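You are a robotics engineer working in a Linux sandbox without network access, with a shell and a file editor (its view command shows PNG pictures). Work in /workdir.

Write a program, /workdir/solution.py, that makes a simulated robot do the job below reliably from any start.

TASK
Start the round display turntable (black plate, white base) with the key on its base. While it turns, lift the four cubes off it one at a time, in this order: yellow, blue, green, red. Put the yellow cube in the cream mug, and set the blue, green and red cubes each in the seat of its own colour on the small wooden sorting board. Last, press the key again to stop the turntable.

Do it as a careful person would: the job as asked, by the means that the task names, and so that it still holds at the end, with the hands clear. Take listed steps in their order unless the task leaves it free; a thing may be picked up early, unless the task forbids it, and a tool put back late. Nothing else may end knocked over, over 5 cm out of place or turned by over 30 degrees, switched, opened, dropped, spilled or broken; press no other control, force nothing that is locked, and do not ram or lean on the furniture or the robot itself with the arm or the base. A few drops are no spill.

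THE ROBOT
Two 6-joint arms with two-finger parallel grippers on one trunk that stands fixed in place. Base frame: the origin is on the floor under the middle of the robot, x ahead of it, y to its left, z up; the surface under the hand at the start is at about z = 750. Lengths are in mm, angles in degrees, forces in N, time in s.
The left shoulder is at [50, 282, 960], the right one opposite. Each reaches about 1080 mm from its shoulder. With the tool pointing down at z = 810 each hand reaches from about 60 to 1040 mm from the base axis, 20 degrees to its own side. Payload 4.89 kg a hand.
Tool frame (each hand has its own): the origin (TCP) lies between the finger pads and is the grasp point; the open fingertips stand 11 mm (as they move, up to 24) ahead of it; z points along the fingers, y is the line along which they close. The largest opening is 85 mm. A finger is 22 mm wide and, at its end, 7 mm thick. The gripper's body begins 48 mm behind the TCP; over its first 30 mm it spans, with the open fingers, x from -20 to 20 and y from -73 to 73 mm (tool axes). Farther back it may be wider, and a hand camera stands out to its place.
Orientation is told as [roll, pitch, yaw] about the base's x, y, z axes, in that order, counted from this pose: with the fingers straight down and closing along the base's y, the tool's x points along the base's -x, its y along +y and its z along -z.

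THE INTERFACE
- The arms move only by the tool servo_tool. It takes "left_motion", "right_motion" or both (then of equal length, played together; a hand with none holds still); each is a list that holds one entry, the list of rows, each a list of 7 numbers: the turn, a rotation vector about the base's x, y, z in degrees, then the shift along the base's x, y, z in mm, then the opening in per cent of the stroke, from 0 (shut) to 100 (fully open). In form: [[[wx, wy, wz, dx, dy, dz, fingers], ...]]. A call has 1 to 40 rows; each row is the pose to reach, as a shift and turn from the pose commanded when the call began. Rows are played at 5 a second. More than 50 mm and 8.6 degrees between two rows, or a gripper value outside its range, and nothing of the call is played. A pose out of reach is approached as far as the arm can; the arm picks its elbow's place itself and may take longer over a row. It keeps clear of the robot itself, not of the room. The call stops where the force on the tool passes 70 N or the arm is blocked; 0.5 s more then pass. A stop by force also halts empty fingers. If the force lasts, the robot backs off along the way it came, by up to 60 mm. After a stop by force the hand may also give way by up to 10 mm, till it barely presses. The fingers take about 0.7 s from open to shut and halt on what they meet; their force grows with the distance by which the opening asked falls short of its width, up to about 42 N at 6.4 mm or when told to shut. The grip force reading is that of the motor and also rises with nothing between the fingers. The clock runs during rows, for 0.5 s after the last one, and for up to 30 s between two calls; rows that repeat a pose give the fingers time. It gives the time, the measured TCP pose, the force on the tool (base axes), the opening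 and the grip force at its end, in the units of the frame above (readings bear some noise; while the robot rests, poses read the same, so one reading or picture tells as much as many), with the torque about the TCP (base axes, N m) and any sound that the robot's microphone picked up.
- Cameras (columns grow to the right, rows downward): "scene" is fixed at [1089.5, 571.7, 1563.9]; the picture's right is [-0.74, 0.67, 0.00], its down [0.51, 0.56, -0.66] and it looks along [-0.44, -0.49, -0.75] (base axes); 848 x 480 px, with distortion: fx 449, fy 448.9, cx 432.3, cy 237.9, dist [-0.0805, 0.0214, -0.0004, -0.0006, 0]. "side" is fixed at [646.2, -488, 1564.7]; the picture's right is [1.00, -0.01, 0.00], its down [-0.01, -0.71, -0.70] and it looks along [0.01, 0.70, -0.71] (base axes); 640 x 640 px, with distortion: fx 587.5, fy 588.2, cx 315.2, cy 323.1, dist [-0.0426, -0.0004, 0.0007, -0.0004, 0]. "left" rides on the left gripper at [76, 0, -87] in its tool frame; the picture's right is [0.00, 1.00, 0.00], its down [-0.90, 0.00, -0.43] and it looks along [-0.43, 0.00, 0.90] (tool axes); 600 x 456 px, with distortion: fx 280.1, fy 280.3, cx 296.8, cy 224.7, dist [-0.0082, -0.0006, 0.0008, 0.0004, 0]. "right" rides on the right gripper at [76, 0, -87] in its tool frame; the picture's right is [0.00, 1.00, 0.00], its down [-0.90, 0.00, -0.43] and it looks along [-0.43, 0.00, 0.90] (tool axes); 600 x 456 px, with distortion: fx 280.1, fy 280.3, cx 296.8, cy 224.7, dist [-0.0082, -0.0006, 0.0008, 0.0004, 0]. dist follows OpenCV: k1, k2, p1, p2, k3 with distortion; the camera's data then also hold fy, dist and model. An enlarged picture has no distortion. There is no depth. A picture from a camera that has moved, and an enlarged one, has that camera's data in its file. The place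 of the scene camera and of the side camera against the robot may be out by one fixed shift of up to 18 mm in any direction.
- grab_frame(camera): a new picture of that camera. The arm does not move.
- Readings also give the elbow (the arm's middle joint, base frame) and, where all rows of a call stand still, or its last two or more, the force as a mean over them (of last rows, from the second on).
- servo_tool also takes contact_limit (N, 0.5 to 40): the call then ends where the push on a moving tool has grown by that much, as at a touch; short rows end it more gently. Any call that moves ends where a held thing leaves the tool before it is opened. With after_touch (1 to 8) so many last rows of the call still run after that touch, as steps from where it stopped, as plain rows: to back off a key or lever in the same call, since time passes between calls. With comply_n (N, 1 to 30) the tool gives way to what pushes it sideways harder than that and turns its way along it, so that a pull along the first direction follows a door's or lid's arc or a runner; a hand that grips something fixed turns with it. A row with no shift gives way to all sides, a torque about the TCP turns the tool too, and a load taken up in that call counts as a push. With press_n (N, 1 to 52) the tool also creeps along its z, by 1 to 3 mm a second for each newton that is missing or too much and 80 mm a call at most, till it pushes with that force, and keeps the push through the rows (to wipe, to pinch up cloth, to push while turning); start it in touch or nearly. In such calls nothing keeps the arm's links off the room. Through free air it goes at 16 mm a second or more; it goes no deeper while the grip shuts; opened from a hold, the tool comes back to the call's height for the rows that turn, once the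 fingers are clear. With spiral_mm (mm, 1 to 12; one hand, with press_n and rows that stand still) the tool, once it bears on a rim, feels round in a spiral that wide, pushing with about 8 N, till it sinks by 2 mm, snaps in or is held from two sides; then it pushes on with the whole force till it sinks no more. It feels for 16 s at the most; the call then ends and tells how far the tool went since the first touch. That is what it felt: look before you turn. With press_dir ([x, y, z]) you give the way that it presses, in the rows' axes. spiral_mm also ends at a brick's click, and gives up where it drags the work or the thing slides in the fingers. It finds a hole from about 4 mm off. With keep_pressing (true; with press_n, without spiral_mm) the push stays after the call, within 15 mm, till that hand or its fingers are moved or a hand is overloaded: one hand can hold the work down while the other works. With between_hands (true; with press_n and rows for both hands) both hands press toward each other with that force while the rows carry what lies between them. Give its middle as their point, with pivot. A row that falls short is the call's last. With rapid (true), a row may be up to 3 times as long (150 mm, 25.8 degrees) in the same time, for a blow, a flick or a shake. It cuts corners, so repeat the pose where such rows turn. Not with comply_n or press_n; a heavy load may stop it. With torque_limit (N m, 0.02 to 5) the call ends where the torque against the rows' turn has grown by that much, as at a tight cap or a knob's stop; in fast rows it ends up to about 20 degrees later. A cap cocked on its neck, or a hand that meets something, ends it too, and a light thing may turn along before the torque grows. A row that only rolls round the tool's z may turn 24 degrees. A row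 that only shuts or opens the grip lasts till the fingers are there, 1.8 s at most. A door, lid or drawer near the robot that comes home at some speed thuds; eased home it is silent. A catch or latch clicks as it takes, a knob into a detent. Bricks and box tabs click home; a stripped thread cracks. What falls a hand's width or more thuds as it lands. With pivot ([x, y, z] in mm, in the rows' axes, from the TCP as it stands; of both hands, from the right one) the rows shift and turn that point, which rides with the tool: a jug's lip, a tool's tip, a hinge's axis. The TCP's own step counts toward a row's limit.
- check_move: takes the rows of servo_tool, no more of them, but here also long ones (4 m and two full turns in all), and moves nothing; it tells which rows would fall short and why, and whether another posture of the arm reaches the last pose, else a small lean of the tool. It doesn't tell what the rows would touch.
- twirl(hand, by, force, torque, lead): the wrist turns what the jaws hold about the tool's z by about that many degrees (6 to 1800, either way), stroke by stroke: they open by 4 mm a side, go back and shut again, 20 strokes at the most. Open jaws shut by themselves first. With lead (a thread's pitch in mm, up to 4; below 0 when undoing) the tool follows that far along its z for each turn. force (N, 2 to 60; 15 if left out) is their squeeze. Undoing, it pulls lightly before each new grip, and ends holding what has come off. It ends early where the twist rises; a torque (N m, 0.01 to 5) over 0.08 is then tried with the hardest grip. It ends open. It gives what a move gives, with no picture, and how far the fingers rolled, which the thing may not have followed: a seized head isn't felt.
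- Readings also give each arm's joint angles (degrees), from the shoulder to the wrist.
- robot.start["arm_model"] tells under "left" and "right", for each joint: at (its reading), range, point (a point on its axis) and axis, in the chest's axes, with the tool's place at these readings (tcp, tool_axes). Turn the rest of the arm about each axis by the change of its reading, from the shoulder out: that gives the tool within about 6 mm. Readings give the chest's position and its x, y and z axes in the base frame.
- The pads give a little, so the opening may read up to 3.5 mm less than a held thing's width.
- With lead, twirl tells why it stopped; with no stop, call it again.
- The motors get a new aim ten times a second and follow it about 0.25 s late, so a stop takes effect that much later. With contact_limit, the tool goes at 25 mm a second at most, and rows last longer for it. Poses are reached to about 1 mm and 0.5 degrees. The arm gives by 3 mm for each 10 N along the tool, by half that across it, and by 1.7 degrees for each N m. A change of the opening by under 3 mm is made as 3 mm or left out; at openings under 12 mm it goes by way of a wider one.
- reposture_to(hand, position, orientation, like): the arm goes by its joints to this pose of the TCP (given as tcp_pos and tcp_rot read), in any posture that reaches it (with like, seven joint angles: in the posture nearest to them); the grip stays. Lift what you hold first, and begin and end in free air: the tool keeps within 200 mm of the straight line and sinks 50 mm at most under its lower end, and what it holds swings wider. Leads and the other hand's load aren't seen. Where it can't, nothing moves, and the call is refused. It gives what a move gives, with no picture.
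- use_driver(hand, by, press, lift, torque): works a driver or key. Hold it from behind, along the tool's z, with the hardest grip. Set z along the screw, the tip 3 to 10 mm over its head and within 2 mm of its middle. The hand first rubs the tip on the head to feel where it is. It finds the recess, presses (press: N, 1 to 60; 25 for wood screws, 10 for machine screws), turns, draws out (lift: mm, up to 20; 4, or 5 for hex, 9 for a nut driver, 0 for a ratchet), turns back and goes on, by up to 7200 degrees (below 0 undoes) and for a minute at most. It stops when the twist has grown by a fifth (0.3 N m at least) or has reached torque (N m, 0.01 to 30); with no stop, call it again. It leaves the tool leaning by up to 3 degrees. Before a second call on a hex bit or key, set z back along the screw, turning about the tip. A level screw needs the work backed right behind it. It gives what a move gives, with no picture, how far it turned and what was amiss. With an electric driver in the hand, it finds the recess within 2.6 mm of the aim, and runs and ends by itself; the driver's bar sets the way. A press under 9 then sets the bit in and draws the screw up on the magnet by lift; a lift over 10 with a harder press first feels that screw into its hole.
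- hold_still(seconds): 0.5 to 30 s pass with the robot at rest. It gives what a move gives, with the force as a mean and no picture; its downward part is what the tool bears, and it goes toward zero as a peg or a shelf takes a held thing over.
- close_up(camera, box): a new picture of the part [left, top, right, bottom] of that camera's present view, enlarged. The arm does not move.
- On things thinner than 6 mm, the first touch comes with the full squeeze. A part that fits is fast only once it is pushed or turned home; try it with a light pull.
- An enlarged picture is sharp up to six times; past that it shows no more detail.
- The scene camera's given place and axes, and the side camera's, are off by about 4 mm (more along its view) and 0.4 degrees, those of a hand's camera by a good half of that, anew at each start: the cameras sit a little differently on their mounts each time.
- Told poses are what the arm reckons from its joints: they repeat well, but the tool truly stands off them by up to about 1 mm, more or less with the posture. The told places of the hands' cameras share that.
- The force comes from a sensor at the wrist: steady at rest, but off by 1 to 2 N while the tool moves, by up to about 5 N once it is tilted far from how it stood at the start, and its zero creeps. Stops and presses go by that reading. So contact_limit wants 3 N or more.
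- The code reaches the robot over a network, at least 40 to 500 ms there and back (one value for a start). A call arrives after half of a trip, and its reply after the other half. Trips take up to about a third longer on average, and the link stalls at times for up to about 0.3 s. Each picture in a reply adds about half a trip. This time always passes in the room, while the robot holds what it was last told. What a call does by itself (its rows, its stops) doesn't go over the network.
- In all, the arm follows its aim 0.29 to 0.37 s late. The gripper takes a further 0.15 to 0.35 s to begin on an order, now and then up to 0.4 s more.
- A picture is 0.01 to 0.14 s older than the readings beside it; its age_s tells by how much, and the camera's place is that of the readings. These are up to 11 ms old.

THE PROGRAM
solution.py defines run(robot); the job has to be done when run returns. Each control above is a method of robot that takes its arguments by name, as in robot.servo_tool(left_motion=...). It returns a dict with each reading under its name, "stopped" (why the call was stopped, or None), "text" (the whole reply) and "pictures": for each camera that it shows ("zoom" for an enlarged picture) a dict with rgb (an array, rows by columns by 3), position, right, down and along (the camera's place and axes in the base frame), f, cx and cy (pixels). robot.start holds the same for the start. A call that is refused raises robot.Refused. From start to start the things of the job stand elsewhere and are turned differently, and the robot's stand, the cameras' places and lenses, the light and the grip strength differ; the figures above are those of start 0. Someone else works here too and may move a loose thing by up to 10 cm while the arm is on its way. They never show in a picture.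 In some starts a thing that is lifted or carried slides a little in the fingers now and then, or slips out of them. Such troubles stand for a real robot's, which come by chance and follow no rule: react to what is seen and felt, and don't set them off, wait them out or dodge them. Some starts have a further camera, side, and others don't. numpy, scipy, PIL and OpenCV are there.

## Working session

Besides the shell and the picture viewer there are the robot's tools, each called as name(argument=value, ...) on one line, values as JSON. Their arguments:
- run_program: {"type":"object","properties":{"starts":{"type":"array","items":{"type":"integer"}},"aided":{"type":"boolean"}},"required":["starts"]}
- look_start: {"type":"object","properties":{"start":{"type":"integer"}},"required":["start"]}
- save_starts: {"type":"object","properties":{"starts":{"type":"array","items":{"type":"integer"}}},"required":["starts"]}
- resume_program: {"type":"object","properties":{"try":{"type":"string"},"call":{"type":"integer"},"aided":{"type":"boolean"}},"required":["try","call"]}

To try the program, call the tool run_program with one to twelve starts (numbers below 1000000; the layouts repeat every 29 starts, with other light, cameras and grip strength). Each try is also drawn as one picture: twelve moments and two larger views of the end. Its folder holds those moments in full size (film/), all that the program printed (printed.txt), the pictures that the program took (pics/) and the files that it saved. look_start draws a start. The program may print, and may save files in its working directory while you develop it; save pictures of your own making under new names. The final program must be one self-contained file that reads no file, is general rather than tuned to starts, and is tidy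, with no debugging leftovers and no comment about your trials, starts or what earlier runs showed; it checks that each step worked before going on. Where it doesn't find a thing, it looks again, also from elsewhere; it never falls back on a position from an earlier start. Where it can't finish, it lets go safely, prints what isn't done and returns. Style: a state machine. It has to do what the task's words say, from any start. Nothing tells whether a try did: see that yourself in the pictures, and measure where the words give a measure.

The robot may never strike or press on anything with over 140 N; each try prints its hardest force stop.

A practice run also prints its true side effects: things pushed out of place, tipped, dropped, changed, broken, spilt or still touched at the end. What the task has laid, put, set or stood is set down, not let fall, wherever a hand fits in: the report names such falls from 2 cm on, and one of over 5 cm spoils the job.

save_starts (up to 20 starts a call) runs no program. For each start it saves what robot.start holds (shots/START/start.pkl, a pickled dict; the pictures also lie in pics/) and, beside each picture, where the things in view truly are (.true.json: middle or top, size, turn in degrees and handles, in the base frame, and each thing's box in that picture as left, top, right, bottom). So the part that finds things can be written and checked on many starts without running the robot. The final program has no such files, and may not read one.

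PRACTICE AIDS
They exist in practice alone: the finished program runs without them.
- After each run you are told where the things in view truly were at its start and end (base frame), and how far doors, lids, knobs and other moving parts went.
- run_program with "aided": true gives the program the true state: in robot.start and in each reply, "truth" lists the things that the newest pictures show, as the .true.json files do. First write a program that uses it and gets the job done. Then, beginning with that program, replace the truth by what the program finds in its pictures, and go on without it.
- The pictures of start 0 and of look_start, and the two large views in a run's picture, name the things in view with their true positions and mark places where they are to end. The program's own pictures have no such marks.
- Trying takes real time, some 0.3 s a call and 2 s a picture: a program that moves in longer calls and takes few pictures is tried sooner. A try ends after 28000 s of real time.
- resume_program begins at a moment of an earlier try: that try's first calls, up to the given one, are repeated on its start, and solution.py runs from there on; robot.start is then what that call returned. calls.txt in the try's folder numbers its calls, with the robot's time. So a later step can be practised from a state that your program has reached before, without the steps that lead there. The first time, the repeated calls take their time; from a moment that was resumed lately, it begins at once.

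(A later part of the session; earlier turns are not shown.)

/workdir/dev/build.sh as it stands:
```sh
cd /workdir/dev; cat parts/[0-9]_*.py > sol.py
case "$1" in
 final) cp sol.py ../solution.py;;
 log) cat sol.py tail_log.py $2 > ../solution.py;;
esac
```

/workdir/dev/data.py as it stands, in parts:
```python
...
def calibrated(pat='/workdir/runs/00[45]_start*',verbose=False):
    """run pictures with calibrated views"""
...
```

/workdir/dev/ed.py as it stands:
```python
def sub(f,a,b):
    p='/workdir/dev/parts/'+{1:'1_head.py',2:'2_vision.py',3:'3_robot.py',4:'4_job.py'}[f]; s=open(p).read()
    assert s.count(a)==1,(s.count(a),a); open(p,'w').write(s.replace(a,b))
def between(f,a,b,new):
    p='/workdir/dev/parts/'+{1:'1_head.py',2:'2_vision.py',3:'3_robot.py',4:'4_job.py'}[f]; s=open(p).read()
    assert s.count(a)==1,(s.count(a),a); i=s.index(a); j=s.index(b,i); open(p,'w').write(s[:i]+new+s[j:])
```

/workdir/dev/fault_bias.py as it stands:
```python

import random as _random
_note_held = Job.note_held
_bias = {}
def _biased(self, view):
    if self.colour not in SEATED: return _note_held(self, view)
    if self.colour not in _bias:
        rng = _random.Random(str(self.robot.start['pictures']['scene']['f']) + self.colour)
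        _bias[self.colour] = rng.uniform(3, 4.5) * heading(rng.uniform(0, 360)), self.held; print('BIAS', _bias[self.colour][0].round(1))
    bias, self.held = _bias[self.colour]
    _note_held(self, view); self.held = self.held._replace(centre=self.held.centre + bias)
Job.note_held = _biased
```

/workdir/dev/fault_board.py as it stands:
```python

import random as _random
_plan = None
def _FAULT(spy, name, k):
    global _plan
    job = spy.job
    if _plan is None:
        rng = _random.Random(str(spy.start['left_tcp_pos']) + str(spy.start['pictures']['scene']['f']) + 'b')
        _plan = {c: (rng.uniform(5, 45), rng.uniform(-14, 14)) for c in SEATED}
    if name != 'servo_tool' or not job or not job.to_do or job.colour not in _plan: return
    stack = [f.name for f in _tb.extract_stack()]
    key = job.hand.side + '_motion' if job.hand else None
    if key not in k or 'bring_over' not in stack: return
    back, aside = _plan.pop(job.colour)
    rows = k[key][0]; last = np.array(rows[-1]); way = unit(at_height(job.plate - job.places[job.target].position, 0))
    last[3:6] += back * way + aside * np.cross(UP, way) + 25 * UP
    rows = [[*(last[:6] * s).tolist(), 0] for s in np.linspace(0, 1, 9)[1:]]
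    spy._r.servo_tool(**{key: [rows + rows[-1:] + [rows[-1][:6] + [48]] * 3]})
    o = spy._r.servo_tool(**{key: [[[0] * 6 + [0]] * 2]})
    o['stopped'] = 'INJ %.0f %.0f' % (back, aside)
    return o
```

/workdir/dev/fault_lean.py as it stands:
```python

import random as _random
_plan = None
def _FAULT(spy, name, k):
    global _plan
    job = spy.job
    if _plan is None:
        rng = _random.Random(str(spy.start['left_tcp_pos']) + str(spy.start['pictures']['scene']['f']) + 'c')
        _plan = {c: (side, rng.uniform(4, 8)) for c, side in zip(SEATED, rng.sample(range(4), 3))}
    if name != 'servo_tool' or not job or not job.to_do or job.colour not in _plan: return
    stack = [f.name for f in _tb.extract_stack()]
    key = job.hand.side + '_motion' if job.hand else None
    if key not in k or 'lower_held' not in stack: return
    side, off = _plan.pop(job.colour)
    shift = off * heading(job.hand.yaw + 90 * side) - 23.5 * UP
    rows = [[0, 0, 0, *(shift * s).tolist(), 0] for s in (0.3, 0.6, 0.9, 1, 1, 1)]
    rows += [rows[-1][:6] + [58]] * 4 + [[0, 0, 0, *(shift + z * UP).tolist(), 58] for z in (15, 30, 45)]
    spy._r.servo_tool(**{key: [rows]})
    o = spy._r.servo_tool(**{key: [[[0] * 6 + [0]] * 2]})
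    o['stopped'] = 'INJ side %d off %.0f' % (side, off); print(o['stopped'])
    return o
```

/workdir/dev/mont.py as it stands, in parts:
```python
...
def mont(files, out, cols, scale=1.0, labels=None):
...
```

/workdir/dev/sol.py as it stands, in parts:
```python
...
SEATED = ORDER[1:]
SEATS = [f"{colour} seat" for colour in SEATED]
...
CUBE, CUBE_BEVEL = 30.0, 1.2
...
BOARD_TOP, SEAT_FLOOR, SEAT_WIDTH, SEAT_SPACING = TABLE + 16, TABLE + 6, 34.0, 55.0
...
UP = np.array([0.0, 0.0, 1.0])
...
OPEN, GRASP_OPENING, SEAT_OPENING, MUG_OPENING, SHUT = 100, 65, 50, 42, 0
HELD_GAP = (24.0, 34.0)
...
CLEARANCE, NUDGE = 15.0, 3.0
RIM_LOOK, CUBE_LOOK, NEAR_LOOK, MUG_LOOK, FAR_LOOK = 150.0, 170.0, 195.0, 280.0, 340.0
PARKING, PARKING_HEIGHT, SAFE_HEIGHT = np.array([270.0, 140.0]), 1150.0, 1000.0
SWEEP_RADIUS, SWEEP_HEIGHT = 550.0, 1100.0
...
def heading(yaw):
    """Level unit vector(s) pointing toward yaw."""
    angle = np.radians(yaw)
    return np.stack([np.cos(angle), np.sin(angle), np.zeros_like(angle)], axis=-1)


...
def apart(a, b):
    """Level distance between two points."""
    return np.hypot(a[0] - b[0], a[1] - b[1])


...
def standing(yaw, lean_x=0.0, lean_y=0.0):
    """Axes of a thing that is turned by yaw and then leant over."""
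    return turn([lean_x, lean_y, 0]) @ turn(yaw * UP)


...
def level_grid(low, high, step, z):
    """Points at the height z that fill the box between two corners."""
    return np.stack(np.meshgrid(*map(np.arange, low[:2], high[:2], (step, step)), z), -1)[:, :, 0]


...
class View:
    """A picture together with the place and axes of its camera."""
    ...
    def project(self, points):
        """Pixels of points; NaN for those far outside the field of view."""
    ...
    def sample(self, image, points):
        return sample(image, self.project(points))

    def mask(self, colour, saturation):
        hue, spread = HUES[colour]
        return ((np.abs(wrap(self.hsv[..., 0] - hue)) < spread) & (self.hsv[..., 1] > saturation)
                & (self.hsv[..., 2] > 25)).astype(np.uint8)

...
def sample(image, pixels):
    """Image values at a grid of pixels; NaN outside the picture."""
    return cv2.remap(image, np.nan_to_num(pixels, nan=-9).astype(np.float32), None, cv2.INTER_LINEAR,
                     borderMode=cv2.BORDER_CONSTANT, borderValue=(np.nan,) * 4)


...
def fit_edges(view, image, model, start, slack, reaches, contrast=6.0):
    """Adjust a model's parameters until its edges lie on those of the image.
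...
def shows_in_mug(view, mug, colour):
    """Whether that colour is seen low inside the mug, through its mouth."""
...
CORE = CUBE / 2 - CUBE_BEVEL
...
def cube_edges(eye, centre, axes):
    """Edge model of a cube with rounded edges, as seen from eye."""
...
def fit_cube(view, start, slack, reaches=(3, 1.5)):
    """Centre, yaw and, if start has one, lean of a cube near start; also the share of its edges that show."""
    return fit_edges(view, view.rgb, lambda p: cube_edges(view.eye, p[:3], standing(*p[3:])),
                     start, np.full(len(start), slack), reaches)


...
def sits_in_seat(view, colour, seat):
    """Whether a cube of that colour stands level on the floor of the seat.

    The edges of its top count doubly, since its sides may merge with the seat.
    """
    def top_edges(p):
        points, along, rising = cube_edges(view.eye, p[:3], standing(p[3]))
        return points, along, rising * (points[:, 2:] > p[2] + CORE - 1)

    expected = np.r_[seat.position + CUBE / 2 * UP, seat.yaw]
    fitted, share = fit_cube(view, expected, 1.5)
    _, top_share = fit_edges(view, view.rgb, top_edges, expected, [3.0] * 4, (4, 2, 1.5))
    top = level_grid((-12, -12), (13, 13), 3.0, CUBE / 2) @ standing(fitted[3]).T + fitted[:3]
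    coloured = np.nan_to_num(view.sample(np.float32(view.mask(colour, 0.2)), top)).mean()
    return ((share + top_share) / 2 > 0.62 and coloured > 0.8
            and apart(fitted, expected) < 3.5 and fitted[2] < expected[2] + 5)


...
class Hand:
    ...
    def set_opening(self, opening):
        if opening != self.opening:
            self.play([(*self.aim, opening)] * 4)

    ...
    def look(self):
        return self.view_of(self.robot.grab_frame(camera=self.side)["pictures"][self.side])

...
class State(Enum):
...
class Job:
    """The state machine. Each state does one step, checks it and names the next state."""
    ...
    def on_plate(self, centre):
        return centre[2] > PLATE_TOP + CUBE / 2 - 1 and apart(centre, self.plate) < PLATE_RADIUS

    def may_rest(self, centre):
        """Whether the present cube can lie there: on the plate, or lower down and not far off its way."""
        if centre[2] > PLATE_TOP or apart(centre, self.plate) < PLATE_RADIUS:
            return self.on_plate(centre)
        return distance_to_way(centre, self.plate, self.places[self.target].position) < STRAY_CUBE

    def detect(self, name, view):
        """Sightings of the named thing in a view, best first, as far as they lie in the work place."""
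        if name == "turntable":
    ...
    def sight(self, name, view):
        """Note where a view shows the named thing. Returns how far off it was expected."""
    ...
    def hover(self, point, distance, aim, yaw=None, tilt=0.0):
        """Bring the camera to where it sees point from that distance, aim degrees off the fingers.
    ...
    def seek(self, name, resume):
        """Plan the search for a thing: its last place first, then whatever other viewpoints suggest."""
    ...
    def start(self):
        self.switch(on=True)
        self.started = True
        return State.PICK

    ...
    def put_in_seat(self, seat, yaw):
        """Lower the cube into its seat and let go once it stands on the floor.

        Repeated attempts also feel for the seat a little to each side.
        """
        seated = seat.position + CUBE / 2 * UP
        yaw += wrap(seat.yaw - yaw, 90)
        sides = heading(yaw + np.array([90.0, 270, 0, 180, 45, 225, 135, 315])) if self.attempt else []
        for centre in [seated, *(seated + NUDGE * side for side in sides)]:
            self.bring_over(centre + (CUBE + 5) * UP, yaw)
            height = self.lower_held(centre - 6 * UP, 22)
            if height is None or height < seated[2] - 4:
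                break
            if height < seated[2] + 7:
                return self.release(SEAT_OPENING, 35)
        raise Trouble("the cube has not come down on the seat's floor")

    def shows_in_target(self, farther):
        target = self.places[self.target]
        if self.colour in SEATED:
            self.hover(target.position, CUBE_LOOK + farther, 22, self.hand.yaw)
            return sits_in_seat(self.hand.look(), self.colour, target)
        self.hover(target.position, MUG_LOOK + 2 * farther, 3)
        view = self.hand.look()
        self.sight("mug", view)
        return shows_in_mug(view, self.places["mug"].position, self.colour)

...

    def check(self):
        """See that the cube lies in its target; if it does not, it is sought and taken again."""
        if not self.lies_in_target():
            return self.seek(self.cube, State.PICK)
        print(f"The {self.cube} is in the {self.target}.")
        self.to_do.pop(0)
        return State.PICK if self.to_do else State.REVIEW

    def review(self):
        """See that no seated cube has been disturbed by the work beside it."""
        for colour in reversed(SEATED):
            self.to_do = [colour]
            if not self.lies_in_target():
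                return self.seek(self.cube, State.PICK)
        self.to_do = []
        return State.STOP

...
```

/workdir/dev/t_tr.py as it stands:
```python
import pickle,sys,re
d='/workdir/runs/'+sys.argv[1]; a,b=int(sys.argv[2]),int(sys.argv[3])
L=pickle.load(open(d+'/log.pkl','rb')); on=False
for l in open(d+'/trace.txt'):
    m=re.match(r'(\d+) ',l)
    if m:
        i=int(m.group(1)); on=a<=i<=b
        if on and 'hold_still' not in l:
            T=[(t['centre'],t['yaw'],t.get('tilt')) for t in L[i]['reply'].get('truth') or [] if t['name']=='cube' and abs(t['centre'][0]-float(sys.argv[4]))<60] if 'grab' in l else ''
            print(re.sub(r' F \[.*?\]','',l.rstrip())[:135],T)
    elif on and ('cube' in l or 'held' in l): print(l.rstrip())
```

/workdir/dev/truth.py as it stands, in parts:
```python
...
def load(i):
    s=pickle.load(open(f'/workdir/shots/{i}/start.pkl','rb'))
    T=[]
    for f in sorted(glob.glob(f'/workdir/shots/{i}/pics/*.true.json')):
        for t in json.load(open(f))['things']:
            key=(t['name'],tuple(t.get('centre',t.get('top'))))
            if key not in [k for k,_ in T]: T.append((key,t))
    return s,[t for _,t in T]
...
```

run_program(starts=[3020,3026], aided=true)

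```text
start 3020: the program ran to its end; ended at 281 s after 139 calls; force stops 0; side effects: none; picture: runs/025_start3020/film.png
truly, at the start (base frame, mm): turntable key middle [728.0, -20.0, 772.0], slid to -0.0 (shut 0.0, open 2.0); cube middle [796.0, -88.0, 892.0], turned -135.0 degrees; cocoa mug top [1021.0, -18.0, 757.0], turned 107.0 degrees; cube middle [796.0, -88.0, 862.0], turned -135.0 degrees; blue seat of the sorting board top [573.0, -269.0, 756.0], turned -135.0 degrees; cube middle [796.0, -88.0, 832.0], turned -135.0 degrees; green seat of the sorting board top [612.0, -230.0, 756.0], turned -135.0 degrees; cube middle [796.0, -88.0, 802.0], turned -135.0 degrees; red seat of the sorting board top [651.0, -191.0, 756.0], turned -135.0 degrees; barrel plug middle [730.0, -401.0, 755.0], turned 63.0 degrees; sorting board middle [612.0, -230.0, 758.0], turned -135.0 degrees; ferrite bead middle [785.0, -423.0, 756.0], turned 65.0 degrees; bauble middle [974.0, -483.0, 1032.0], turned -105.0 degrees
truly, at the end (base frame, mm): turntable key middle [728.0, -20.0, 772.0], slid to -0.0 (shut 0.0, open 2.0); cube middle [1030.0, -14.0, 772.0], turned 112.0 degrees; cocoa mug top [1021.0, -18.0, 757.0], turned 107.0 degrees; cube middle [573.0, -269.0, 771.0], turned -45.0 degrees; blue seat of the sorting board top [573.0, -269.0, 756.0], turned -135.0 degrees; cube middle [611.0, -231.0, 771.0], turned 135.0 degrees; green seat of the sorting board top [612.0, -230.0, 756.0], turned -135.0 degrees; cube middle [649.0, -192.0, 771.0], turned 135.0 degrees; red seat of the sorting board top [651.0, -191.0, 756.0], turned -135.0 degrees
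truly, parts that move: turntable key slides from 0 (shut) to 2 (open) mm: -0 at the start, -0 to -0 on the way, -0 at the end; turntable plate turns from 0 (shut) to 360 (open) degrees: -0 at the start, -0 to 5528.8 on the way, 5528.8 at the end; read key slides from 0 (shut) to 2 (open) mm: -0 at the start, -0 to -0 on the way, -0 at the end
The yellow cube is in the mug.
BIAS [2.6 2.8 0. ]
PLACE: the cube has not come down on the seat's floor
The blue cube is in the blue seat.
BIAS [-1.   3.2  0. ]
PLACE: the cube has not come down on the seat's floor
The green cube is in the green seat.
BIAS [-4.1 -0.   0. ]
PLACE: the cube has not come down on the seat's floor
The red cube is in the red seat.
The job is done.

start 3026: the program ran to its end; ended at 555 s after 295 calls; force stops 0; side effects: none; picture: runs/025_start3026/film.png
truly, at the start (base frame, mm): turntable key middle [585.0, 14.0, 772.0], slid to -0.0 (shut 0.0, open 2.0); cube middle [653.0, -54.0, 892.0], turned -135.0 degrees; cocoa mug top [931.0, 39.0, 757.0], turned -54.0 degrees; cube middle [653.0, -54.0, 862.0], turned -135.0 degrees; blue seat of the sorting board top [430.0, -235.0, 756.0], turned -135.0 degrees; cube middle [653.0, -54.0, 832.0], turned -135.0 degrees; green seat of the sorting board top [469.0, -196.0, 756.0], turned -135.0 degrees; cube middle [653.0, -54.0, 802.0], turned -135.0 degrees; red seat of the sorting board top [508.0, -157.0, 756.0], turned -135.0 degrees; sorting board middle [469.0, -196.0, 758.0], turned -135.0 degrees; barrel plug middle [765.0, -295.0, 755.0], turned 63.0 degrees; turntable plate middle [653.0, -54.0, 784.0], turned to 0.0 degrees (shut 0.0, open 360.0); ferrite bead middle [820.0, -317.0, 756.0], turned 65.0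 degrees; display turntable middle [641.0, -43.0, 765.0], turned -135.0 degrees; bauble middle [1009.0, -377.0, 1032.0], turned -105.0 degrees
truly, at the end (base frame, mm): turntable key middle [585.0, 14.0, 772.0], slid to -0.0 (shut 0.0, open 2.0); cube middle [938.0, 42.0, 772.0], turned 118.0 degrees; cocoa mug top [931.0, 39.0, 757.0], turned -54.0 degrees; cube middle [430.0, -236.0, 771.0], turned -45.0 degrees; blue seat of the sorting board top [430.0, -235.0, 756.0], turned -135.0 degrees; cube middle [468.0, -198.0, 771.0], turned -45.0 degrees; green seat of the sorting board top [469.0, -196.0, 756.0], turned -135.0 degrees; cube middle [508.0, -158.0, 771.0], turned 135.0 degrees; red seat of the sorting board top [508.0, -157.0, 756.0], turned -135.0 degrees
truly, parts that move: turntable key slides from 0 (shut) to 2 (open) mm: -0 at the start, -0 to -0 on the way, -0 at the end; turntable plate turns from 0 (shut) to 360 (open) degrees: 0 at the start, 0 to 12186.9 on the way, 12186.9 at the end; read key slides from 0 (shut) to 2 (open) mm: -0 at the start, -0 to -0 on the way, -0 at the end
The yellow cube is in the mug.
BIAS [ 0.9 -3.1  0. ]
PLACE: the cube has not come down on the seat's floor
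The blue cube is in the blue seat.
BIAS [-3.5  2.6  0. ]
PLACE: the cube has not come down on the seat's floor
PLACE: the cube has not come down on the seat's floor
PLACE: the cube has not come down on the seat's floor
PLACE: the cube has not come down on the seat's floor
PLACE: the cube has not come down on the seat's floor
PLACE: the cube has not come down on the seat's floor
PLACE: the cube has not come down on the seat's floor
PLACE: the cube has not come down on the seat's floor
PLACE: the cube has not come down on the seat's floor
The green cube is in the green seat.
BIAS [ 0.6 -3.2  0. ]
PLACE: the cube has not come down on the seat's floor
The red cube is in the red seat.
The job is done.
```

```bash
cd /workdir/dev; python - <<'E'
from ed import *
sub(4,'''        sides = heading(yaw + np.array([90.0, 270, 0, 180, 45, 225, 135, 315])) if self.attempt else []
        for centre in [seated, *(seated + NUDGE * side for side in sides)]:
''','''        for ahead, aside in product((0.0, NUDGE, -NUDGE) if self.attempt else (0.0,), repeat=2):
            centre = seated + standing(yaw) @ [ahead, aside, 0.0]
''')
E
cat fault_bias.py > /tmp/f1.py; cat fault_board.py >> /tmp/f1.py; cat >> /tmp/f1.py <<'E'

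_run = run
def run(robot):
    global _FAULT
    if abs(robot.start['pictures']['scene']['f'] - _F3026) < 1e-6: _FAULT = None
    else: Job.note_held = _note_held
    _run(robot)
E
python - <<'E'
import pickle
f=pickle.load(open('/workdir/runs/025_start3026/log.pkl','rb'))[0]['pics']['scene']['f']
open('/tmp/f1.py','a').write('_F3026 = %r\n'%float(f))
E
sh build.sh log /tmp/f1.py; cp -r parts parts_v5
```

```text
(no output)
```

run_program(starts=[3026,4003,4015,4022], aided=true)

```text
start 3026: the program ran to its end; ended at 335 s after 179 calls; force stops 0; side effects: none; picture: runs/026_start3026/film.png
truly, at the start (base frame, mm): turntable key middle [585.0, 14.0, 772.0], slid to -0.0 (shut 0.0, open 2.0); cube middle [653.0, -54.0, 892.0], turned -135.0 degrees; cocoa mug top [931.0, 39.0, 757.0], turned -54.0 degrees; cube middle [653.0, -54.0, 862.0], turned -135.0 degrees; blue seat of the sorting board top [430.0, -235.0, 756.0], turned -135.0 degrees; cube middle [653.0, -54.0, 832.0], turned -135.0 degrees; green seat of the sorting board top [469.0, -196.0, 756.0], turned -135.0 degrees; cube middle [653.0, -54.0, 802.0], turned -135.0 degrees; red seat of the sorting board top [508.0, -157.0, 756.0], turned -135.0 degrees; sorting board middle [469.0, -196.0, 758.0], turned -135.0 degrees; barrel plug middle [765.0, -295.0, 755.0], turned 63.0 degrees; turntable plate middle [653.0, -54.0, 784.0], turned to 0.0 degrees (shut 0.0, open 360.0); ferrite bead middle [820.0, -317.0, 756.0], turned 65.0 degrees; display turntable middle [641.0, -43.0, 765.0], turned -135.0 degrees; bauble middle [1009.0, -377.0, 1032.0], turned -105.0 degrees
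truly, at the end (base frame, mm): turntable key middle [585.0, 14.0, 772.0], slid to -0.0 (shut 0.0, open 2.0); cube middle [940.0, 38.0, 772.0], turned 123.0 degrees; cocoa mug top [931.0, 39.0, 757.0], turned -54.0 degrees; cube middle [430.0, -235.0, 771.0], turned -45.0 degrees; blue seat of the sorting board top [430.0, -235.0, 756.0], turned -135.0 degrees; cube middle [468.0, -196.0, 771.0], turned -45.0 degrees; green seat of the sorting board top [469.0, -196.0, 756.0], turned -135.0 degrees; cube middle [507.0, -157.0, 771.0], turned -45.0 degrees; red seat of the sorting board top [508.0, -157.0, 756.0], turned -135.0 degrees
truly, parts that move: turntable key slides from 0 (shut) to 2 (open) mm: -0 at the start, -0 to -0 on the way, -0 at the end; turntable plate turns from 0 (shut) to 360 (open) degrees: 0 at the start, 0 to 6977.9 on the way, 6977.9 at the end; read key slides from 0 (shut) to 2 (open) mm: -0 at the start, -0 to -0 on the way, -0 at the end
The yellow cube is in the mug.
BIAS [ 0.9 -3.1  0. ]
PLACE: the cube has not come down on the seat's floor
The blue cube is in the blue seat.
BIAS [-3.5  2.6  0. ]
PLACE: the cube has not come down on the seat's floor
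PLACE: the cube has not come down on the seat's floor
The green cube is not seen in the green seat.
The green cube is in the green seat.
BIAS [ 0.6 -3.2  0. ]
PLACE: the cube has not come down on the seat's floor
The red cube is in the red seat.
The job is done.

start 4003: the program ran to its end; ended at 334 s after 147 calls; force stops 0; side effects: none; picture: runs/026_start4003/film.png
truly, at the start (base frame, mm): turntable key middle [781.0, 209.0, 772.0], slid to -0.0 (shut 0.0, open 2.0); cube middle [849.0, 141.0, 892.0], turned -135.0 degrees; cocoa mug top [1027.0, 330.0, 757.0], turned -80.0 degrees; cube middle [849.0, 141.0, 862.0], turned -135.0 degrees; blue seat of the sorting board top [626.0, -39.0, 756.0], turned -135.0 degrees; cube middle [849.0, 141.0, 832.0], turned -135.0 degrees; green seat of the sorting board top [665.0, 0.0, 756.0], turned -135.0 degrees; cube middle [849.0, 141.0, 802.0], turned -135.0 degrees; red seat of the sorting board top [704.0, 39.0, 756.0], turned -135.0 degrees; sorting board middle [665.0, 0.0, 758.0], turned -135.0 degrees; turntable plate middle [849.0, 141.0, 784.0], turned to 0.0 degrees (shut 0.0, open 360.0); display turntable middle [837.0, 153.0, 765.0], turned -135.0 degrees
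truly, at the end (base frame, mm): turntable key middle [781.0, 209.0, 772.0], slid to -0.0 (shut 0.0, open 2.0); cube middle [1036.0, 326.0, 772.0], turned -91.0 degrees; cocoa mug top [1027.0, 329.0, 757.0], turned -80.0 degrees; cube middle [626.0, -38.0, 771.0], turned 135.0 degrees; blue seat of the sorting board top [626.0, -39.0, 756.0], turned -135.0 degrees; cube middle [664.0, 0.0, 771.0], turned -44.0 degrees; green seat of the sorting board top [665.0, 0.0, 756.0], turned -135.0 degrees; cube middle [703.0, 39.0, 771.0], turned -135.0 degrees; red seat of the sorting board top [704.0, 39.0, 756.0], turned -135.0 degrees
truly, parts that move: turntable key slides from 0 (shut) to 2 (open) mm: -0 at the start, -0 to -0 on the way, -0 at the end; turntable plate turns from 0 (shut) to 360 (open) degrees: 0 at the start, 0 to 6778.7 on the way, 6778.7 at the end; read key slides from 0 (shut) to 2 (open) mm: -0 at the start, -0 to -0 on the way, -0 at the end
The yellow cube is in the mug.
PLACE: INJ 35 13
The blue cube has slipped out of the fingers.
The blue cube is in the blue seat.
PLACE: INJ 23 6
The green cube has slipped out of the fingers.
The green cube is in the green seat.
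PLACE: INJ 6 -6
The red cube has slipped out of the fingers.
The red cube is in the red seat.
The job is done.

start 4015: the program ran to its end; ended at 314 s after 147 calls; force stops 0; side effects: none; picture: runs/026_start4015/film.png
truly, at the start (base frame, mm): turntable key middle [675.0, 103.0, 772.0], slid to -0.0 (shut 0.0, open 2.0); cube middle [742.0, 35.0, 892.0], turned -135.0 degrees; cocoa mug top [966.0, 37.0, 757.0], turned -18.0 degrees; cube middle [742.0, 35.0, 862.0], turned -135.0 degrees; blue seat of the sorting board top [520.0, -145.0, 756.0], turned -135.0 degrees; cube middle [742.0, 35.0, 832.0], turned -135.0 degrees; green seat of the sorting board top [559.0, -106.0, 756.0], turned -135.0 degrees; cube middle [742.0, 35.0, 802.0], turned -135.0 degrees; red seat of the sorting board top [598.0, -67.0, 756.0], turned -135.0 degrees; sorting board middle [559.0, -106.0, 758.0], turned -135.0 degrees
truly, at the end (base frame, mm): turntable key middle [675.0, 103.0, 772.0], slid to -0.0 (shut 0.0, open 2.0); cube middle [963.0, 47.0, 772.0], turned -127.0 degrees; cocoa mug top [966.0, 37.0, 757.0], turned -18.0 degrees; cube middle [520.0, -145.0, 771.0], turned 135.0 degrees; blue seat of the sorting board top [520.0, -145.0, 756.0], turned -135.0 degrees; cube middle [558.0, -106.0, 771.0], turned 135.0 degrees; green seat of the sorting board top [559.0, -106.0, 756.0], turned -135.0 degrees; cube middle [597.0, -67.0, 771.0], turned -135.0 degrees; red seat of the sorting board top [598.0, -67.0, 756.0], turned -135.0 degrees
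truly, parts that move: turntable key slides from 0 (shut) to 2 (open) mm: -0 at the start, -0 to -0 on the way, -0 at the end; turntable plate turns from 0 (shut) to 360 (open) degrees: 0 at the start, 0 to 6377 on the way, 6377 at the end; read key slides from 0 (shut) to 2 (open) mm: -0 at the start, -0 to -0 on the way, -0 at the end
The yellow cube is in the mug.
PLACE: INJ 43 12
The blue cube has slipped out of the fingers.
The blue cube is in the blue seat.
PLACE: INJ 31 8
The green cube has slipped out of the fingers.
The green cube is in the green seat.
PLACE: INJ 10 12
The red cube has slipped out of the fingers.
The red cube is in the red seat.
The job is done.

start 4022: the program ran to its end; ended at 338 s after 155 calls; force stops 0; side effects: none; picture: runs/026_start4022/film.png
truly, at the start (base frame, mm): turntable key middle [613.0, 165.0, 772.0], slid to -0.0 (shut 0.0, open 2.0); cube middle [681.0, 97.0, 892.0], turned -135.0 degrees; cocoa mug top [955.0, 104.0, 757.0], turned -77.0 degrees; cube middle [681.0, 97.0, 862.0], turned -135.0 degrees; blue seat of the sorting board top [458.0, -83.0, 756.0], turned -135.0 degrees; cube middle [681.0, 97.0, 832.0], turned -135.0 degrees; green seat of the sorting board top [497.0, -45.0, 756.0], turned -135.0 degrees; cube middle [681.0, 97.0, 802.0], turned -135.0 degrees; red seat of the sorting board top [536.0, -6.0, 756.0], turned -135.0 degrees; sorting board middle [497.0, -45.0, 758.0], turned -135.0 degrees; turntable plate middle [681.0, 97.0, 784.0], turned to -0.0 degrees (shut 0.0, open 360.0); display turntable middle [670.0, 108.0, 765.0], turned -135.0 degrees
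truly, at the end (base frame, mm): turntable key middle [613.0, 165.0, 772.0], slid to -0.0 (shut 0.0, open 2.0); cube middle [954.0, 94.0, 772.0], turned 169.0 degrees; cube middle [459.0, -92.0, 771.0], turned -44.0 degrees; blue seat of the sorting board top [460.0, -92.0, 756.0], turned -134.0 degrees; cube middle [498.0, -52.0, 775.0], turned 137.0 degrees; green seat of the sorting board top [498.0, -53.0, 756.0], turned -134.0 degrees; cube middle [536.0, -12.0, 771.0], turned -40.0 degrees; red seat of the sorting board top [536.0, -13.0, 756.0], turned -134.0 degrees
truly, parts that move: turntable key slides from 0 (shut) to 2 (open) mm: -0 at the start, -0 to -0 on the way, -0 at the end; turntable plate turns from 0 (shut) to 360 (open) degrees: -0 at the start, -0 to 6976.5 on the way, 6976.5 at the end; read key slides from 0 (shut) to 2 (open) mm: -0 at the start, -0 to -0 on the way, -0 at the end
The yellow cube is in the mug.
PLACE: INJ 30 2
The blue cube has slipped out of the fingers.
The blue cube is in the blue seat.
PLACE: INJ 11 6
The green cube has slipped out of the fingers.
PICK: the green cube is not seen where it was expected
The green cube is in the green seat.
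PLACE: INJ 39 -10
The red cube has slipped out of the fingers.
The red cube is in the red seat.
The job is done.
```

```bash
cd /workdir/dev; python - <<'E'
import pickle,re
for d,x,y in (('026_start4022',497,-47),('026_start3026',469,-196)):
    L=pickle.load(open(f'/workdir/runs/{d}/log.pkl','rb')); was=None
    for i,e in enumerate(L):
        r=e['reply']; T=[(t['centre'],t['yaw'],t.get('tilt')) for t in r.get('truth') or [] if t['name']=='cube' and abs(t['centre'][0]-x)<22 and abs(t['centre'][1]-y)<22 and t['centre'][2]<790]
        S=[t['top'][:2] for t in r.get('truth') or [] if t['name'].startswith('green seat')]
        if T and (T,S)!=was and e['pics']: print(d[9:],i,e['tag'],T,S)
        if T and e['pics']: was=T,S
E
grep -n 'put_in_seat/feel:green' /workdir/runs/026_start4022/trace.txt /workdir/runs/026_start3026/trace.txt | sed -E 's/.*start([0-9]+).*:([0-9]+) servo_tool[^[]*(\[[^]]*\]).*(F \[[^]]*\]).*/\1 \2 \3 \4/' | tr '\n' ';'; grep -B1 -E '> (held|green cube)' /workdir/runs/026_start4022/trace.txt | grep -A1 -E 'green|held \(' | grep '>' | tail -22 | head -16
```

```text
4022 48 search:blue [([479.0, -62.0, 781.0], -47.0, 0)] [[497.0, -45.0]]
4022 77 search:green [([504.0, -51.0, 781.0], 128.0, 65)] [[497.0, -45.0]]
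4022 98 check:green [([498.0, -52.0, 775.0], 137.0, 90)] [[498.0, -53.0]]
3026 104 check:green [([469.0, -198.0, 771.0], -45.0, 0)] [[469.0, -196.0]]
3026 132 check:green [([468.0, -197.0, 771.0], -45.0, 0)] [[469.0, -196.0]]
3026 156 check:red [([468.0, -196.0, 771.0], -45.0, 0)] [[469.0, -196.0]]
4022 94 [498.0, -52.5, 789.8] F [0.0, 0.3, 0.0];3026 70 [466.2, -201.5, 801.4] F [0.4, 0.2, 1.2];3026 74 [465.5, -200.9, 801.7] F [0.6, 0.3, 1.2];3026 76 [463.4, -199.6, 801.6] F [0.3, -0.1, 0.7];3026 78 [467.4, -203.7, 801.7] F [0.8, -0.2, 1.0];3026 80 [468.4, -199.0, 801.7] F [0.0, 0.0, 1.2];3026 82 [465.2, -196.9, 802.8] F [0.3, 0.0, 0.7];3026 84 [469.7, -201.2, 803.1] F [0.1, -0.7, 1.1];3026 86 [463.8, -203.5, 803.1] F [0.2, -0.3, 1.0];3026 88 [460.7, -201.5, 803.1] F [0.4, 0.3, 1.1];3026 90 [465.6, -205.4, 803.3] F [0.3, -0.5, 1.1];3026 94 [465.7, -201.4, 803.2] F [0.6, -0.1, 0.6];3026 96 [463.7, -199.0, 802.8] F [0.8, -0.1, 1.4];3026 98 [468.3, -203.6, 807.3] F [0.5, -0.6, 1.3];3026 100 [468.0, -198.1, 797.4] F [0.5, 0.0, 1.2];3026 120 [465.8, -201.6, 801.9] F [0.8, -0.2, 1.5];3026 122 [463.8, -199.2, 802.2] F [0.8, -0.2, 0.7];3026 124 [467.9, -202.6, 806.7] F [0.5, -0.1, 0.7];3026 126 [468.2, -199.7, 806.7] F [0.9, -0.5, 1.2];3026 128 [466.6, -196.4, 796.7] F [0.6, -0.6, 0.9];        > held ([-0.7, 0.1, 23.1], 15.0)
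        > held ([0.0, 0.0, 21.0], 0.0)
        > held ([-1.3, 0.0, 21.3], 0.0)
        > held ([0.0, 0.0, 21.0], 0.0)
        > held ([-0.8, 0.0, 22.6], 0.0)
        > green cube ([680.5, 97.3, 832.0], 0.0, 0.0)
        > green cube ([681.3, 97.2, 832.0], 73.0, 0.95)
        > held ([0.0, 0.0, 21.0], 0.0)
        > green seat ([497.1, -44.1, 756.0], 45.3, 0.9)
        > held ([-0.5, -0.0, 22.3], 0.0)
        > green cube ([501.5, -32.0, 765.0], 0.0, 0.0)
        > held None
        > green cube ([500.5, -49.7, 777.0], 171.2, 0.58)
        > green cube ([500.7, -49.5, 777.0], -7.6, 0.64)
        > green cube ([505.9, -45.6, 765.0], 88.6, 0.62)
        > held ([0.0, 0.0, 21.0], 0.0)
```

```bash
cd /workdir/dev; python t_tr.py 026_start4022 86 98 498 | cut -c1-175; python - <<'E'
from sol import *; from data import *; from mont import mont
ims=[]
for e in calibrated('/workdir/runs/026_start4022'):
    if e['tag'] in ('place:green','check:green','review:green','pick:green'):
        v=e['view']; c=(300,300) if e['tag'].startswith('place') else v.project(np.array([500,-51,776.])).astype(int)
        if abs(c[0]-300)>230 or not 70<c[1]<380: continue
        ims.append(cv2.resize(np.uint8(v.rgb[c[1]-70:c[1]+70,c[0]-70:c[0]+70,::-1]),(250,250),interpolation=cv2.INTER_CUBIC)); print(e['tag'],end=' ')
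mont(ims[-4:],'/tmp/m.png',4,1)
E
```

```text
86 grab_frame pick:green [([458.0, -83.0, 771.0], -45.0, 0), ([504.0, -51.0, 781.0], 128.0, 65)]
88 servo_tool pick/take:green 209.5 left [505.4, -45.8, 826.3] [0.1, 0.1, -1.2] gap 55.1  [] 
        > green cube ([505.9, -45.6, 765.0], 88.6, 0.62)
89 servo_tool pick/take/feel:green 210.8 left [506.1, -46.0, 811.4] [0.1, 0.1, -1.2] gap 55.1  [] 
90 servo_tool pick/take:green 215.6 left [506.2, -45.4, 816.2] [0.0, -0.1, -1.4] gap 30.0  [] 
91 servo_tool place:green 217.9 left [508.0, -54.6, 884.9] [-0.2, -5.1, -44.6] gap 30.0  [] 
        > held ([0.0, 0.0, 21.0], 0.0)
92 grab_frame place:green [([459.0, -92.0, 771.0], -44.0, 0), ([498.0, -44.0, 879.0], 135.0, 90)]
93 servo_tool place/put_in_seat:green 221.2 left [497.4, -52.4, 826.8] [0.1, -0.1, -43.7] gap 30.0  [] 
94 servo_tool place/put_in_seat/feel:green 224.7 left [498.0, -52.5, 789.8] [0.1, -0.1, -43.7] gap 30.0 stopped in row 14 (left hand):  
95 servo_tool place/put_in_seat:green 226.8 left [498.0, -52.5, 789.8] [0.1, -0.1, -43.7] gap 42.9  [] 
        > green cube ([498.0, -52.5, 765.0], 0.0, 0.0)
        > held None
96 servo_tool place/put_in_seat:green 228.4 left [497.7, -52.4, 824.5] [0.1, -0.1, -43.7] gap 42.9  [] 
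97 servo_tool check:green 229.7 left [506.7, -61.0, 826.2] [0.1, -0.1, -43.7] gap 42.9  [] 
98 grab_frame check:green [([459.0, -92.0, 771.0], -44.0, 0), ([498.0, -52.0, 775.0], 137.0, 90)]
place:green pick:green pick:green place:green check:green review:green review:green 
```

View /tmp/m.png

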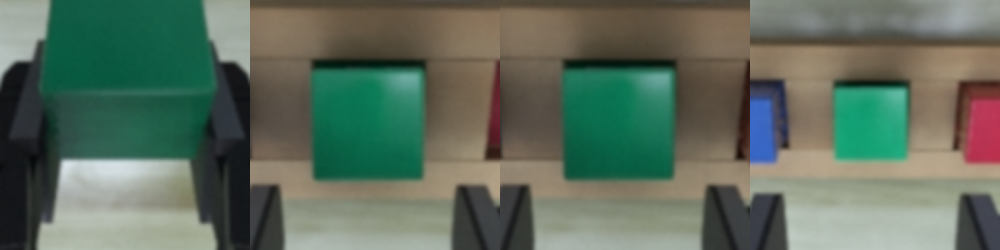

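```bash
cd /workdir/dev; python - <<'E'
from ed import *
sub(4,'''            return self.on_plate(centre)
        return distance_to_way''','''            return self.on_plate(centre)
        over_board = any(apart(centre, self.places[seat].position) < SEAT_WIDTH for seat in SEATS)
        if over_board and centre[2] < SEAT_FLOOR + CUBE / 2 - 1:
            return False
        return distance_to_way''')
between(4,'    def shows_in_target(','    def check(self)','''    def shows_in_target(self, aim, farther):
        target = self.places[self.target]
        if self.colour in SEATED:
            self.hover(target.position, CUBE_LOOK + farther, aim, self.hand.yaw)
            return sits_in_seat(self.hand.look(), self.colour, target)
        self.hover(target.position, MUG_LOOK + 2 * farther, aim)
        view = self.hand.look()
        self.sight("mug", view)
        return shows_in_mug(view, self.places["mug"].position, self.colour)

    def lies_in_target(self, aim):
        if self.shows_in_target(aim, 0) or self.shows_in_target(aim, 70):
            return True
        print(f"The {self.cube} is not seen in the {self.target}.")
        return False

''')
sub(4,'''        if not self.lies_in_target():
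            return self.seek(self.cube, State.PICK)
        print''','''        if not self.lies_in_target(SLANTING if self.colour in SEATED else FROM_ABOVE):
            return self.seek(self.cube, State.PICK)
        print''')
sub(4,'''        """See that no seated cube has been disturbed by the work beside it."""''','''        """See from right above that no seated cube leans or has been disturbed by the work beside it."""''')
sub(4,'''            if not self.lies_in_target():
                return''','''            if not self.lies_in_target(FROM_ABOVE):
                return''')
sub(1,'''PARKING, PARKING_HEIGHT''','''FROM_ABOVE, SLANTING = 3.0, 22.0  # a line of sight's angle to the fingers
PARKING, PARKING_HEIGHT''')
E
sh build.sh; cat > t_3026.py <<'E'
from sol import *; from data import *
for e in calibrated('/workdir/runs/026_start3026'):
    if e['tag']=='check:green':
        v=e['view']; ex=np.r_[468.6,-196.3,771,45.]
        def top_edges(p):
            pts,al,ri=cube_edges(v.eye,p[:3],standing(p[3])); return pts,al,ri*(pts[:,2:]>p[2]+CORE-1)
        f,s=fit_cube(v,ex,1.5); g,t=fit_edges(v,v.rgb,top_edges,ex,[3]*4,(4,2,1.5)); h,u=fit_cube(v,ex,1.5,(5,3,1.5))
        print((f-ex).round(1),round(s,2),(g-ex).round(1),round(t,2),(h-ex).round(1),round(u,2))
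E
python t_3026.py; grep '> green seat' /workdir/runs/026_start3026/trace.txt | head -5
```

```text
[ 0.2 -0.6  2.   0.8] 0.62 [ 0.1 -1.2 -1.4  0.3] 1.0 [-0.1 -1.2 -1.2 -0.3] 0.79
[-0.7 -1.7 -1.   0. ] 0.77 [-0.6 -1.7 -1.1  0.3] 1.0 [-0.6 -1.7 -1.   0.1] 0.77
[-0.4  0.7  2.7  0.1] 0.61 [-2.2 -0.9  0.2 -0.1] 0.84 [-2.4 -1.1  0.5  0.2] 0.66
        > green seat ([468.1, -206.1, 756.0], 45.6, 1.0)
        > green seat ([468.0, -195.4, 756.0], 45.2, 1.0)
        > green seat ([467.8, -195.7, 756.0], 45.2, 0.97)
        > green seat ([467.6, -195.6, 756.0], 45.2, 1.0)
        > green seat ([467.8, -195.4, 756.0], 45.5, 1.0)
```

```bash
cd /workdir/dev; cat > t_seated4.py <<'E'
from sol import *; import pickle
L=[e for e in pickle.load(open('/tmp/seated.pkl','rb')) if e['own'] and '_start2/' not in e['file']]
rng=np.random.default_rng(0); R={}
for e in L:
    v=View(e['pic'],e['eye'],e['axes'])
    def top_edges(p):
        pts,al,ri=cube_edges(v.eye,p[:3],standing(p[3])); return pts,al,ri*(pts[:,2:]>p[2]+CORE-1)
    for jit in (0,2.2):
        ex=np.r_[e['seat'].position+15*UP+jit*heading(rng.uniform(0,360)),e['seat'].yaw]
        for name,rw,rt in (('old',(3,1.5),(4,2,1.5)),('wide',(5,3,1.5),(5,3,1.5)),('wider',(6,3,1.5),(6,3,1.5))):
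            f,s=fit_cube(v,ex,1.5,rw); g,t=fit_edges(v,v.rgb,top_edges,ex,[3]*4,rt)
            top = level_grid((-12, -12), (13, 13), 3.0, CUBE / 2) @ standing(f[3]).T + f[:3]
            col = np.nan_to_num(v.sample(np.float32(v.mask(e['col'], 0.2)), top)).mean()
            R.setdefault((name,jit,e['good']),[]).append(((s+t)/2,col>0.8 and apart(f,ex)<3.5 and f[2]<ex[2]+5))
for k in sorted(R):
    A=np.array(R[k],float); ok=A[A[:,1]>0,0]
    print(k,len(A),'accepted',int((ok>0.62).sum()),'lowest' if k[2] else 'highest',(np.sort(ok)[:4] if k[2] else np.sort(ok)[-4:]).round(2))
E
python t_seated4.py
```

```text
('old', 0, False) 68 accepted 0 highest [0.52 0.52 0.53 0.55]
('old', 0, True) 167 accepted 167 lowest [0.69 0.7  0.72 0.72]
('old', 2.2, False) 68 accepted 0 highest [0.46 0.46 0.47 0.47]
('old', 2.2, True) 167 accepted 122 lowest [0.17 0.26 0.43 0.45]
('wide', 0, False) 68 accepted 0 highest [0.52 0.54 0.56 0.57]
('wide', 0, True) 167 accepted 166 lowest [0.69 0.72 0.72 0.73]
('wide', 2.2, False) 68 accepted 0 highest [0.53 0.54 0.54 0.54]
('wide', 2.2, True) 167 accepted 156 lowest [0.47 0.5  0.5  0.52]
('wider', 0, False) 68 accepted 0 highest [0.5  0.52 0.53 0.57]
('wider', 0, True) 167 accepted 167 lowest [0.69 0.72 0.72 0.72]
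('wider', 2.2, False) 68 accepted 0 highest [0.49 0.5  0.54 0.54]
('wider', 2.2, True) 167 accepted 162 lowest [0.67 0.69 0.69 0.72]
```

```bash
cd /workdir/dev; python - <<'E'
from ed import *
sub(2,'''    fitted, share = fit_cube(view, expected, 1.5)
    _, top_share = fit_edges(view, view.rgb, top_edges, expected, [3.0] * 4, (4, 2, 1.5))
''','''    fitted, share = fit_cube(view, expected, 1.5, (6, 3, 1.5))
    _, top_share = fit_edges(view, view.rgb, top_edges, expected, [3.0] * 4, (6, 3, 1.5))
''')
E
cat fault_lean.py > fault_lean_review.py; cat >> fault_lean_review.py <<'E'

_recover = Job.recover
def _rec(self, state, trouble):
    slipped = self.held and self.hand.gap < HELD_GAP[0]
    nxt = _recover(self, state, trouble)
    if slipped and self.colour in SEATED:
        self.to_do.pop(0); self.hand.set_opening(SEAT_OPENING)
        return State.PICK if self.to_do else State.REVIEW
    return nxt
Job.recover = _rec
E
sh build.sh log fault_lean_review.py; awk 'length>110{print FILENAME": "FNR": "length}' parts/*.py
```

```text
(no output)
```

run_program(starts=[3001,3008,3014], aided=true)

```text
start 3001: the program ran to its end; ended at 259 s after 101 calls; force stops 0; side effects: none; picture: runs/027_start3001/film.png
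truly, at the start (base frame, mm): turntable key middle [588.0, 190.0, 772.0], slid to -0.0 (shut 0.0, open 2.0); cube middle [655.0, 122.0, 892.0], turned -135.0 degrees; cocoa mug top [937.0, 149.0, 757.0], turned -86.0 degrees; cube middle [655.0, 122.0, 862.0], turned -135.0 degrees; blue seat of the sorting board top [433.0, -58.0, 756.0], turned -135.0 degrees; cube middle [655.0, 122.0, 832.0], turned -135.0 degrees; green seat of the sorting board top [472.0, -19.0, 756.0], turned -135.0 degrees; cube middle [655.0, 122.0, 802.0], turned -135.0 degrees; red seat of the sorting board top [511.0, 20.0, 756.0], turned -135.0 degrees; sorting board middle [472.0, -19.0, 758.0], turned -135.0 degrees; turntable plate middle [655.0, 122.0, 784.0], turned to -0.0 degrees (shut 0.0, open 360.0); display turntable middle [644.0, 134.0, 765.0], turned -135.0 degrees
truly, at the end (base frame, mm): turntable key middle [588.0, 190.0, 772.0], slid to -0.0 (shut 0.0, open 2.0); cube middle [941.0, 149.0, 772.0], turned -19.0 degrees; cocoa mug top [937.0, 150.0, 757.0], turned -86.0 degrees; cube middle [432.0, -58.0, 775.0], turned -45.0 degrees; blue seat of the sorting board top [433.0, -58.0, 756.0], turned -135.0 degrees; cube middle [472.0, -19.0, 776.0], turned 138.0 degrees; green seat of the sorting board top [472.0, -19.0, 756.0], turned -135.0 degrees; cube middle [509.0, 22.0, 776.0], turned -45.0 degrees; red seat of the sorting board top [511.0, 20.0, 756.0], turned -135.0 degrees
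truly, parts that move: turntable key slides from 0 (shut) to 2 (open) mm: -0 at the start, -0 to -0 on the way, -0 at the end; turntable plate turns from 0 (shut) to 360 (open) degrees: -0 at the start, -0 to 4845.8 on the way, 4845.8 at the end; read key slides from 0 (shut) to 2 (open) mm: -0 at the start, -0 to -0 on the way, -0 at the end
The yellow cube is in the mug.
INJ side 3 off 4
PLACE: the fingers are empty
The blue cube has slipped out of the fingers.
INJ side 0 off 5
PLACE: the fingers are empty
The green cube has slipped out of the fingers.
INJ side 2 off 7
PLACE: the fingers are empty
The red cube has slipped out of the fingers.
The job is done.

start 3008: the program ran to its end; ended at 325 s after 154 calls; force stops 0; side effects: none; picture: runs/027_start3008/film.png
truly, at the start (base frame, mm): turntable key middle [696.0, 54.0, 772.0], slid to -0.0 (shut 0.0, open 2.0); cube middle [764.0, -14.0, 892.0], turned -135.0 degrees; cocoa mug top [1003.0, 246.0, 757.0], turned -90.0 degrees; cube middle [764.0, -14.0, 862.0], turned -135.0 degrees; blue seat of the sorting board top [541.0, -194.0, 756.0], turned -135.0 degrees; cube middle [764.0, -14.0, 832.0], turned -135.0 degrees; green seat of the sorting board top [580.0, -155.0, 756.0], turned -135.0 degrees; cube middle [764.0, -14.0, 802.0], turned -135.0 degrees; red seat of the sorting board top [619.0, -117.0, 756.0], turned -135.0 degrees; sorting board middle [580.0, -155.0, 758.0], turned -135.0 degrees; barrel plug middle [800.0, -331.0, 755.0], turned 63.0 degrees
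truly, at the end (base frame, mm): turntable key middle [696.0, 54.0, 772.0], slid to -0.0 (shut 0.0, open 2.0); cube middle [997.0, 248.0, 772.0], turned -5.0 degrees; cube middle [538.0, -203.0, 775.0], turned -135.0 degrees; blue seat of the sorting board top [538.0, -203.0, 756.0], turned -135.0 degrees; cube middle [577.0, -166.0, 771.0], turned -59.0 degrees; green seat of the sorting board top [577.0, -164.0, 756.0], turned -135.0 degrees; cube middle [616.0, -124.0, 771.0], turned -135.0 degrees; red seat of the sorting board top [616.0, -125.0, 756.0], turned -135.0 degrees
truly, parts that move: turntable key slides from 0 (shut) to 2 (open) mm: -0 at the start, -0 to -0 on the way, -0 at the end; turntable plate turns from 0 (shut) to 360 (open) degrees: 0 at the start, 0 to 6646.3 on the way, 6646.3 at the end; read key slides from 0 (shut) to 2 (open) mm: -0 at the start, -0 to -0 on the way, -0 at the end
The yellow cube is in the mug.
INJ side 3 off 6
PLACE: the fingers are empty
The blue cube has slipped out of the fingers.
INJ side 0 off 6
PLACE: the fingers are empty
The green cube has slipped out of the fingers.
INJ side 1 off 8
PLACE: the fingers are empty
The red cube has slipped out of the fingers.
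The red cube is not seen in the red seat.
PICK: stopped in row 17 (left hand): the held thing left the tool; the commanded pose is now the measured one
The red cube is in the red seat.
The red cube is not seen in the red seat.
The red cube is in the red seat.
The job is done.

start 3014: the program ran to its end; ended at 388 s after 173 calls; force stops 0; side effects: none; picture: runs/027_start3014/film.png
truly, at the start (base frame, mm): turntable key middle [650.0, 57.0, 772.0], slid to -0.0 (shut 0.0, open 2.0); cube middle [718.0, -11.0, 892.0], turned -135.0 degrees; cocoa mug top [941.0, 165.0, 757.0], turned -173.0 degrees; cube middle [718.0, -11.0, 862.0], turned -135.0 degrees; blue seat of the sorting board top [495.0, -191.0, 756.0], turned -135.0 degrees; cube middle [718.0, -11.0, 832.0], turned -135.0 degrees; green seat of the sorting board top [534.0, -152.0, 756.0], turned -135.0 degrees; cube middle [718.0, -11.0, 802.0], turned -135.0 degrees; red seat of the sorting board top [573.0, -113.0, 756.0], turned -135.0 degrees; barrel plug middle [730.0, -402.0, 755.0], turned 63.0 degrees; ferrite bead middle [785.0, -423.0, 756.0], turned 65.0 degrees; bauble middle [974.0, -483.0, 1032.0], turned -105.0 degrees; sorting board middle [534.0, -152.0, 758.0], turned -135.0 degrees; bauble middle [1051.0, -400.0, 1110.0], turned -137.0 degrees; turntable plate middle [718.0, -11.0, 784.0], turned to 0.0 degrees (shut 0.0, open 360.0); bauble middle [1062.0, -359.0, 1032.0], turned -146.0 degrees
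truly, at the end (base frame, mm): turntable key middle [650.0, 57.0, 772.0], slid to -0.0 (shut 0.0, open 2.0); cube middle [946.0, 163.0, 772.0], turned -103.0 degrees; cocoa mug top [941.0, 165.0, 757.0], turned -173.0 degrees; cube middle [494.0, -192.0, 771.0], turned 135.0 degrees; blue seat of the sorting board top [494.0, -192.0, 756.0], turned -135.0 degrees; cube middle [532.0, -153.0, 771.0], turned -45.0 degrees; green seat of the sorting board top [533.0, -153.0, 756.0], turned -135.0 degrees; cube middle [572.0, -113.0, 771.0], turned -45.0 degrees; red seat of the sorting board top [572.0, -114.0, 756.0], turned -135.0 degrees
truly, parts that move: turntable key slides from 0 (shut) to 2 (open) mm: -0 at the start, -0 to -0 on the way, -0 at the end; turntable plate turns from 0 (shut) to 360 (open) degrees: 0 at the start, 0 to 8004.6 on the way, 8004.6 at the end; read key slides from 0 (shut) to 2 (open) mm: -0 at the start, -0 to -0 on the way, -0 at the end
The yellow cube is in the mug.
INJ side 0 off 7
PLACE: the fingers are empty
The blue cube has slipped out of the fingers.
INJ side 3 off 7
PLACE: the fingers are empty
The green cube has slipped out of the fingers.
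INJ side 2 off 6
PLACE: the fingers are empty
The red cube has slipped out of the fingers.
The green cube is not seen in the green seat.
The green cube is in the green seat.
The red cube is not seen in the red seat.
The red cube is in the red seat.
The blue cube is not seen in the blue seat.
The blue cube is in the blue seat.
The job is done.
```

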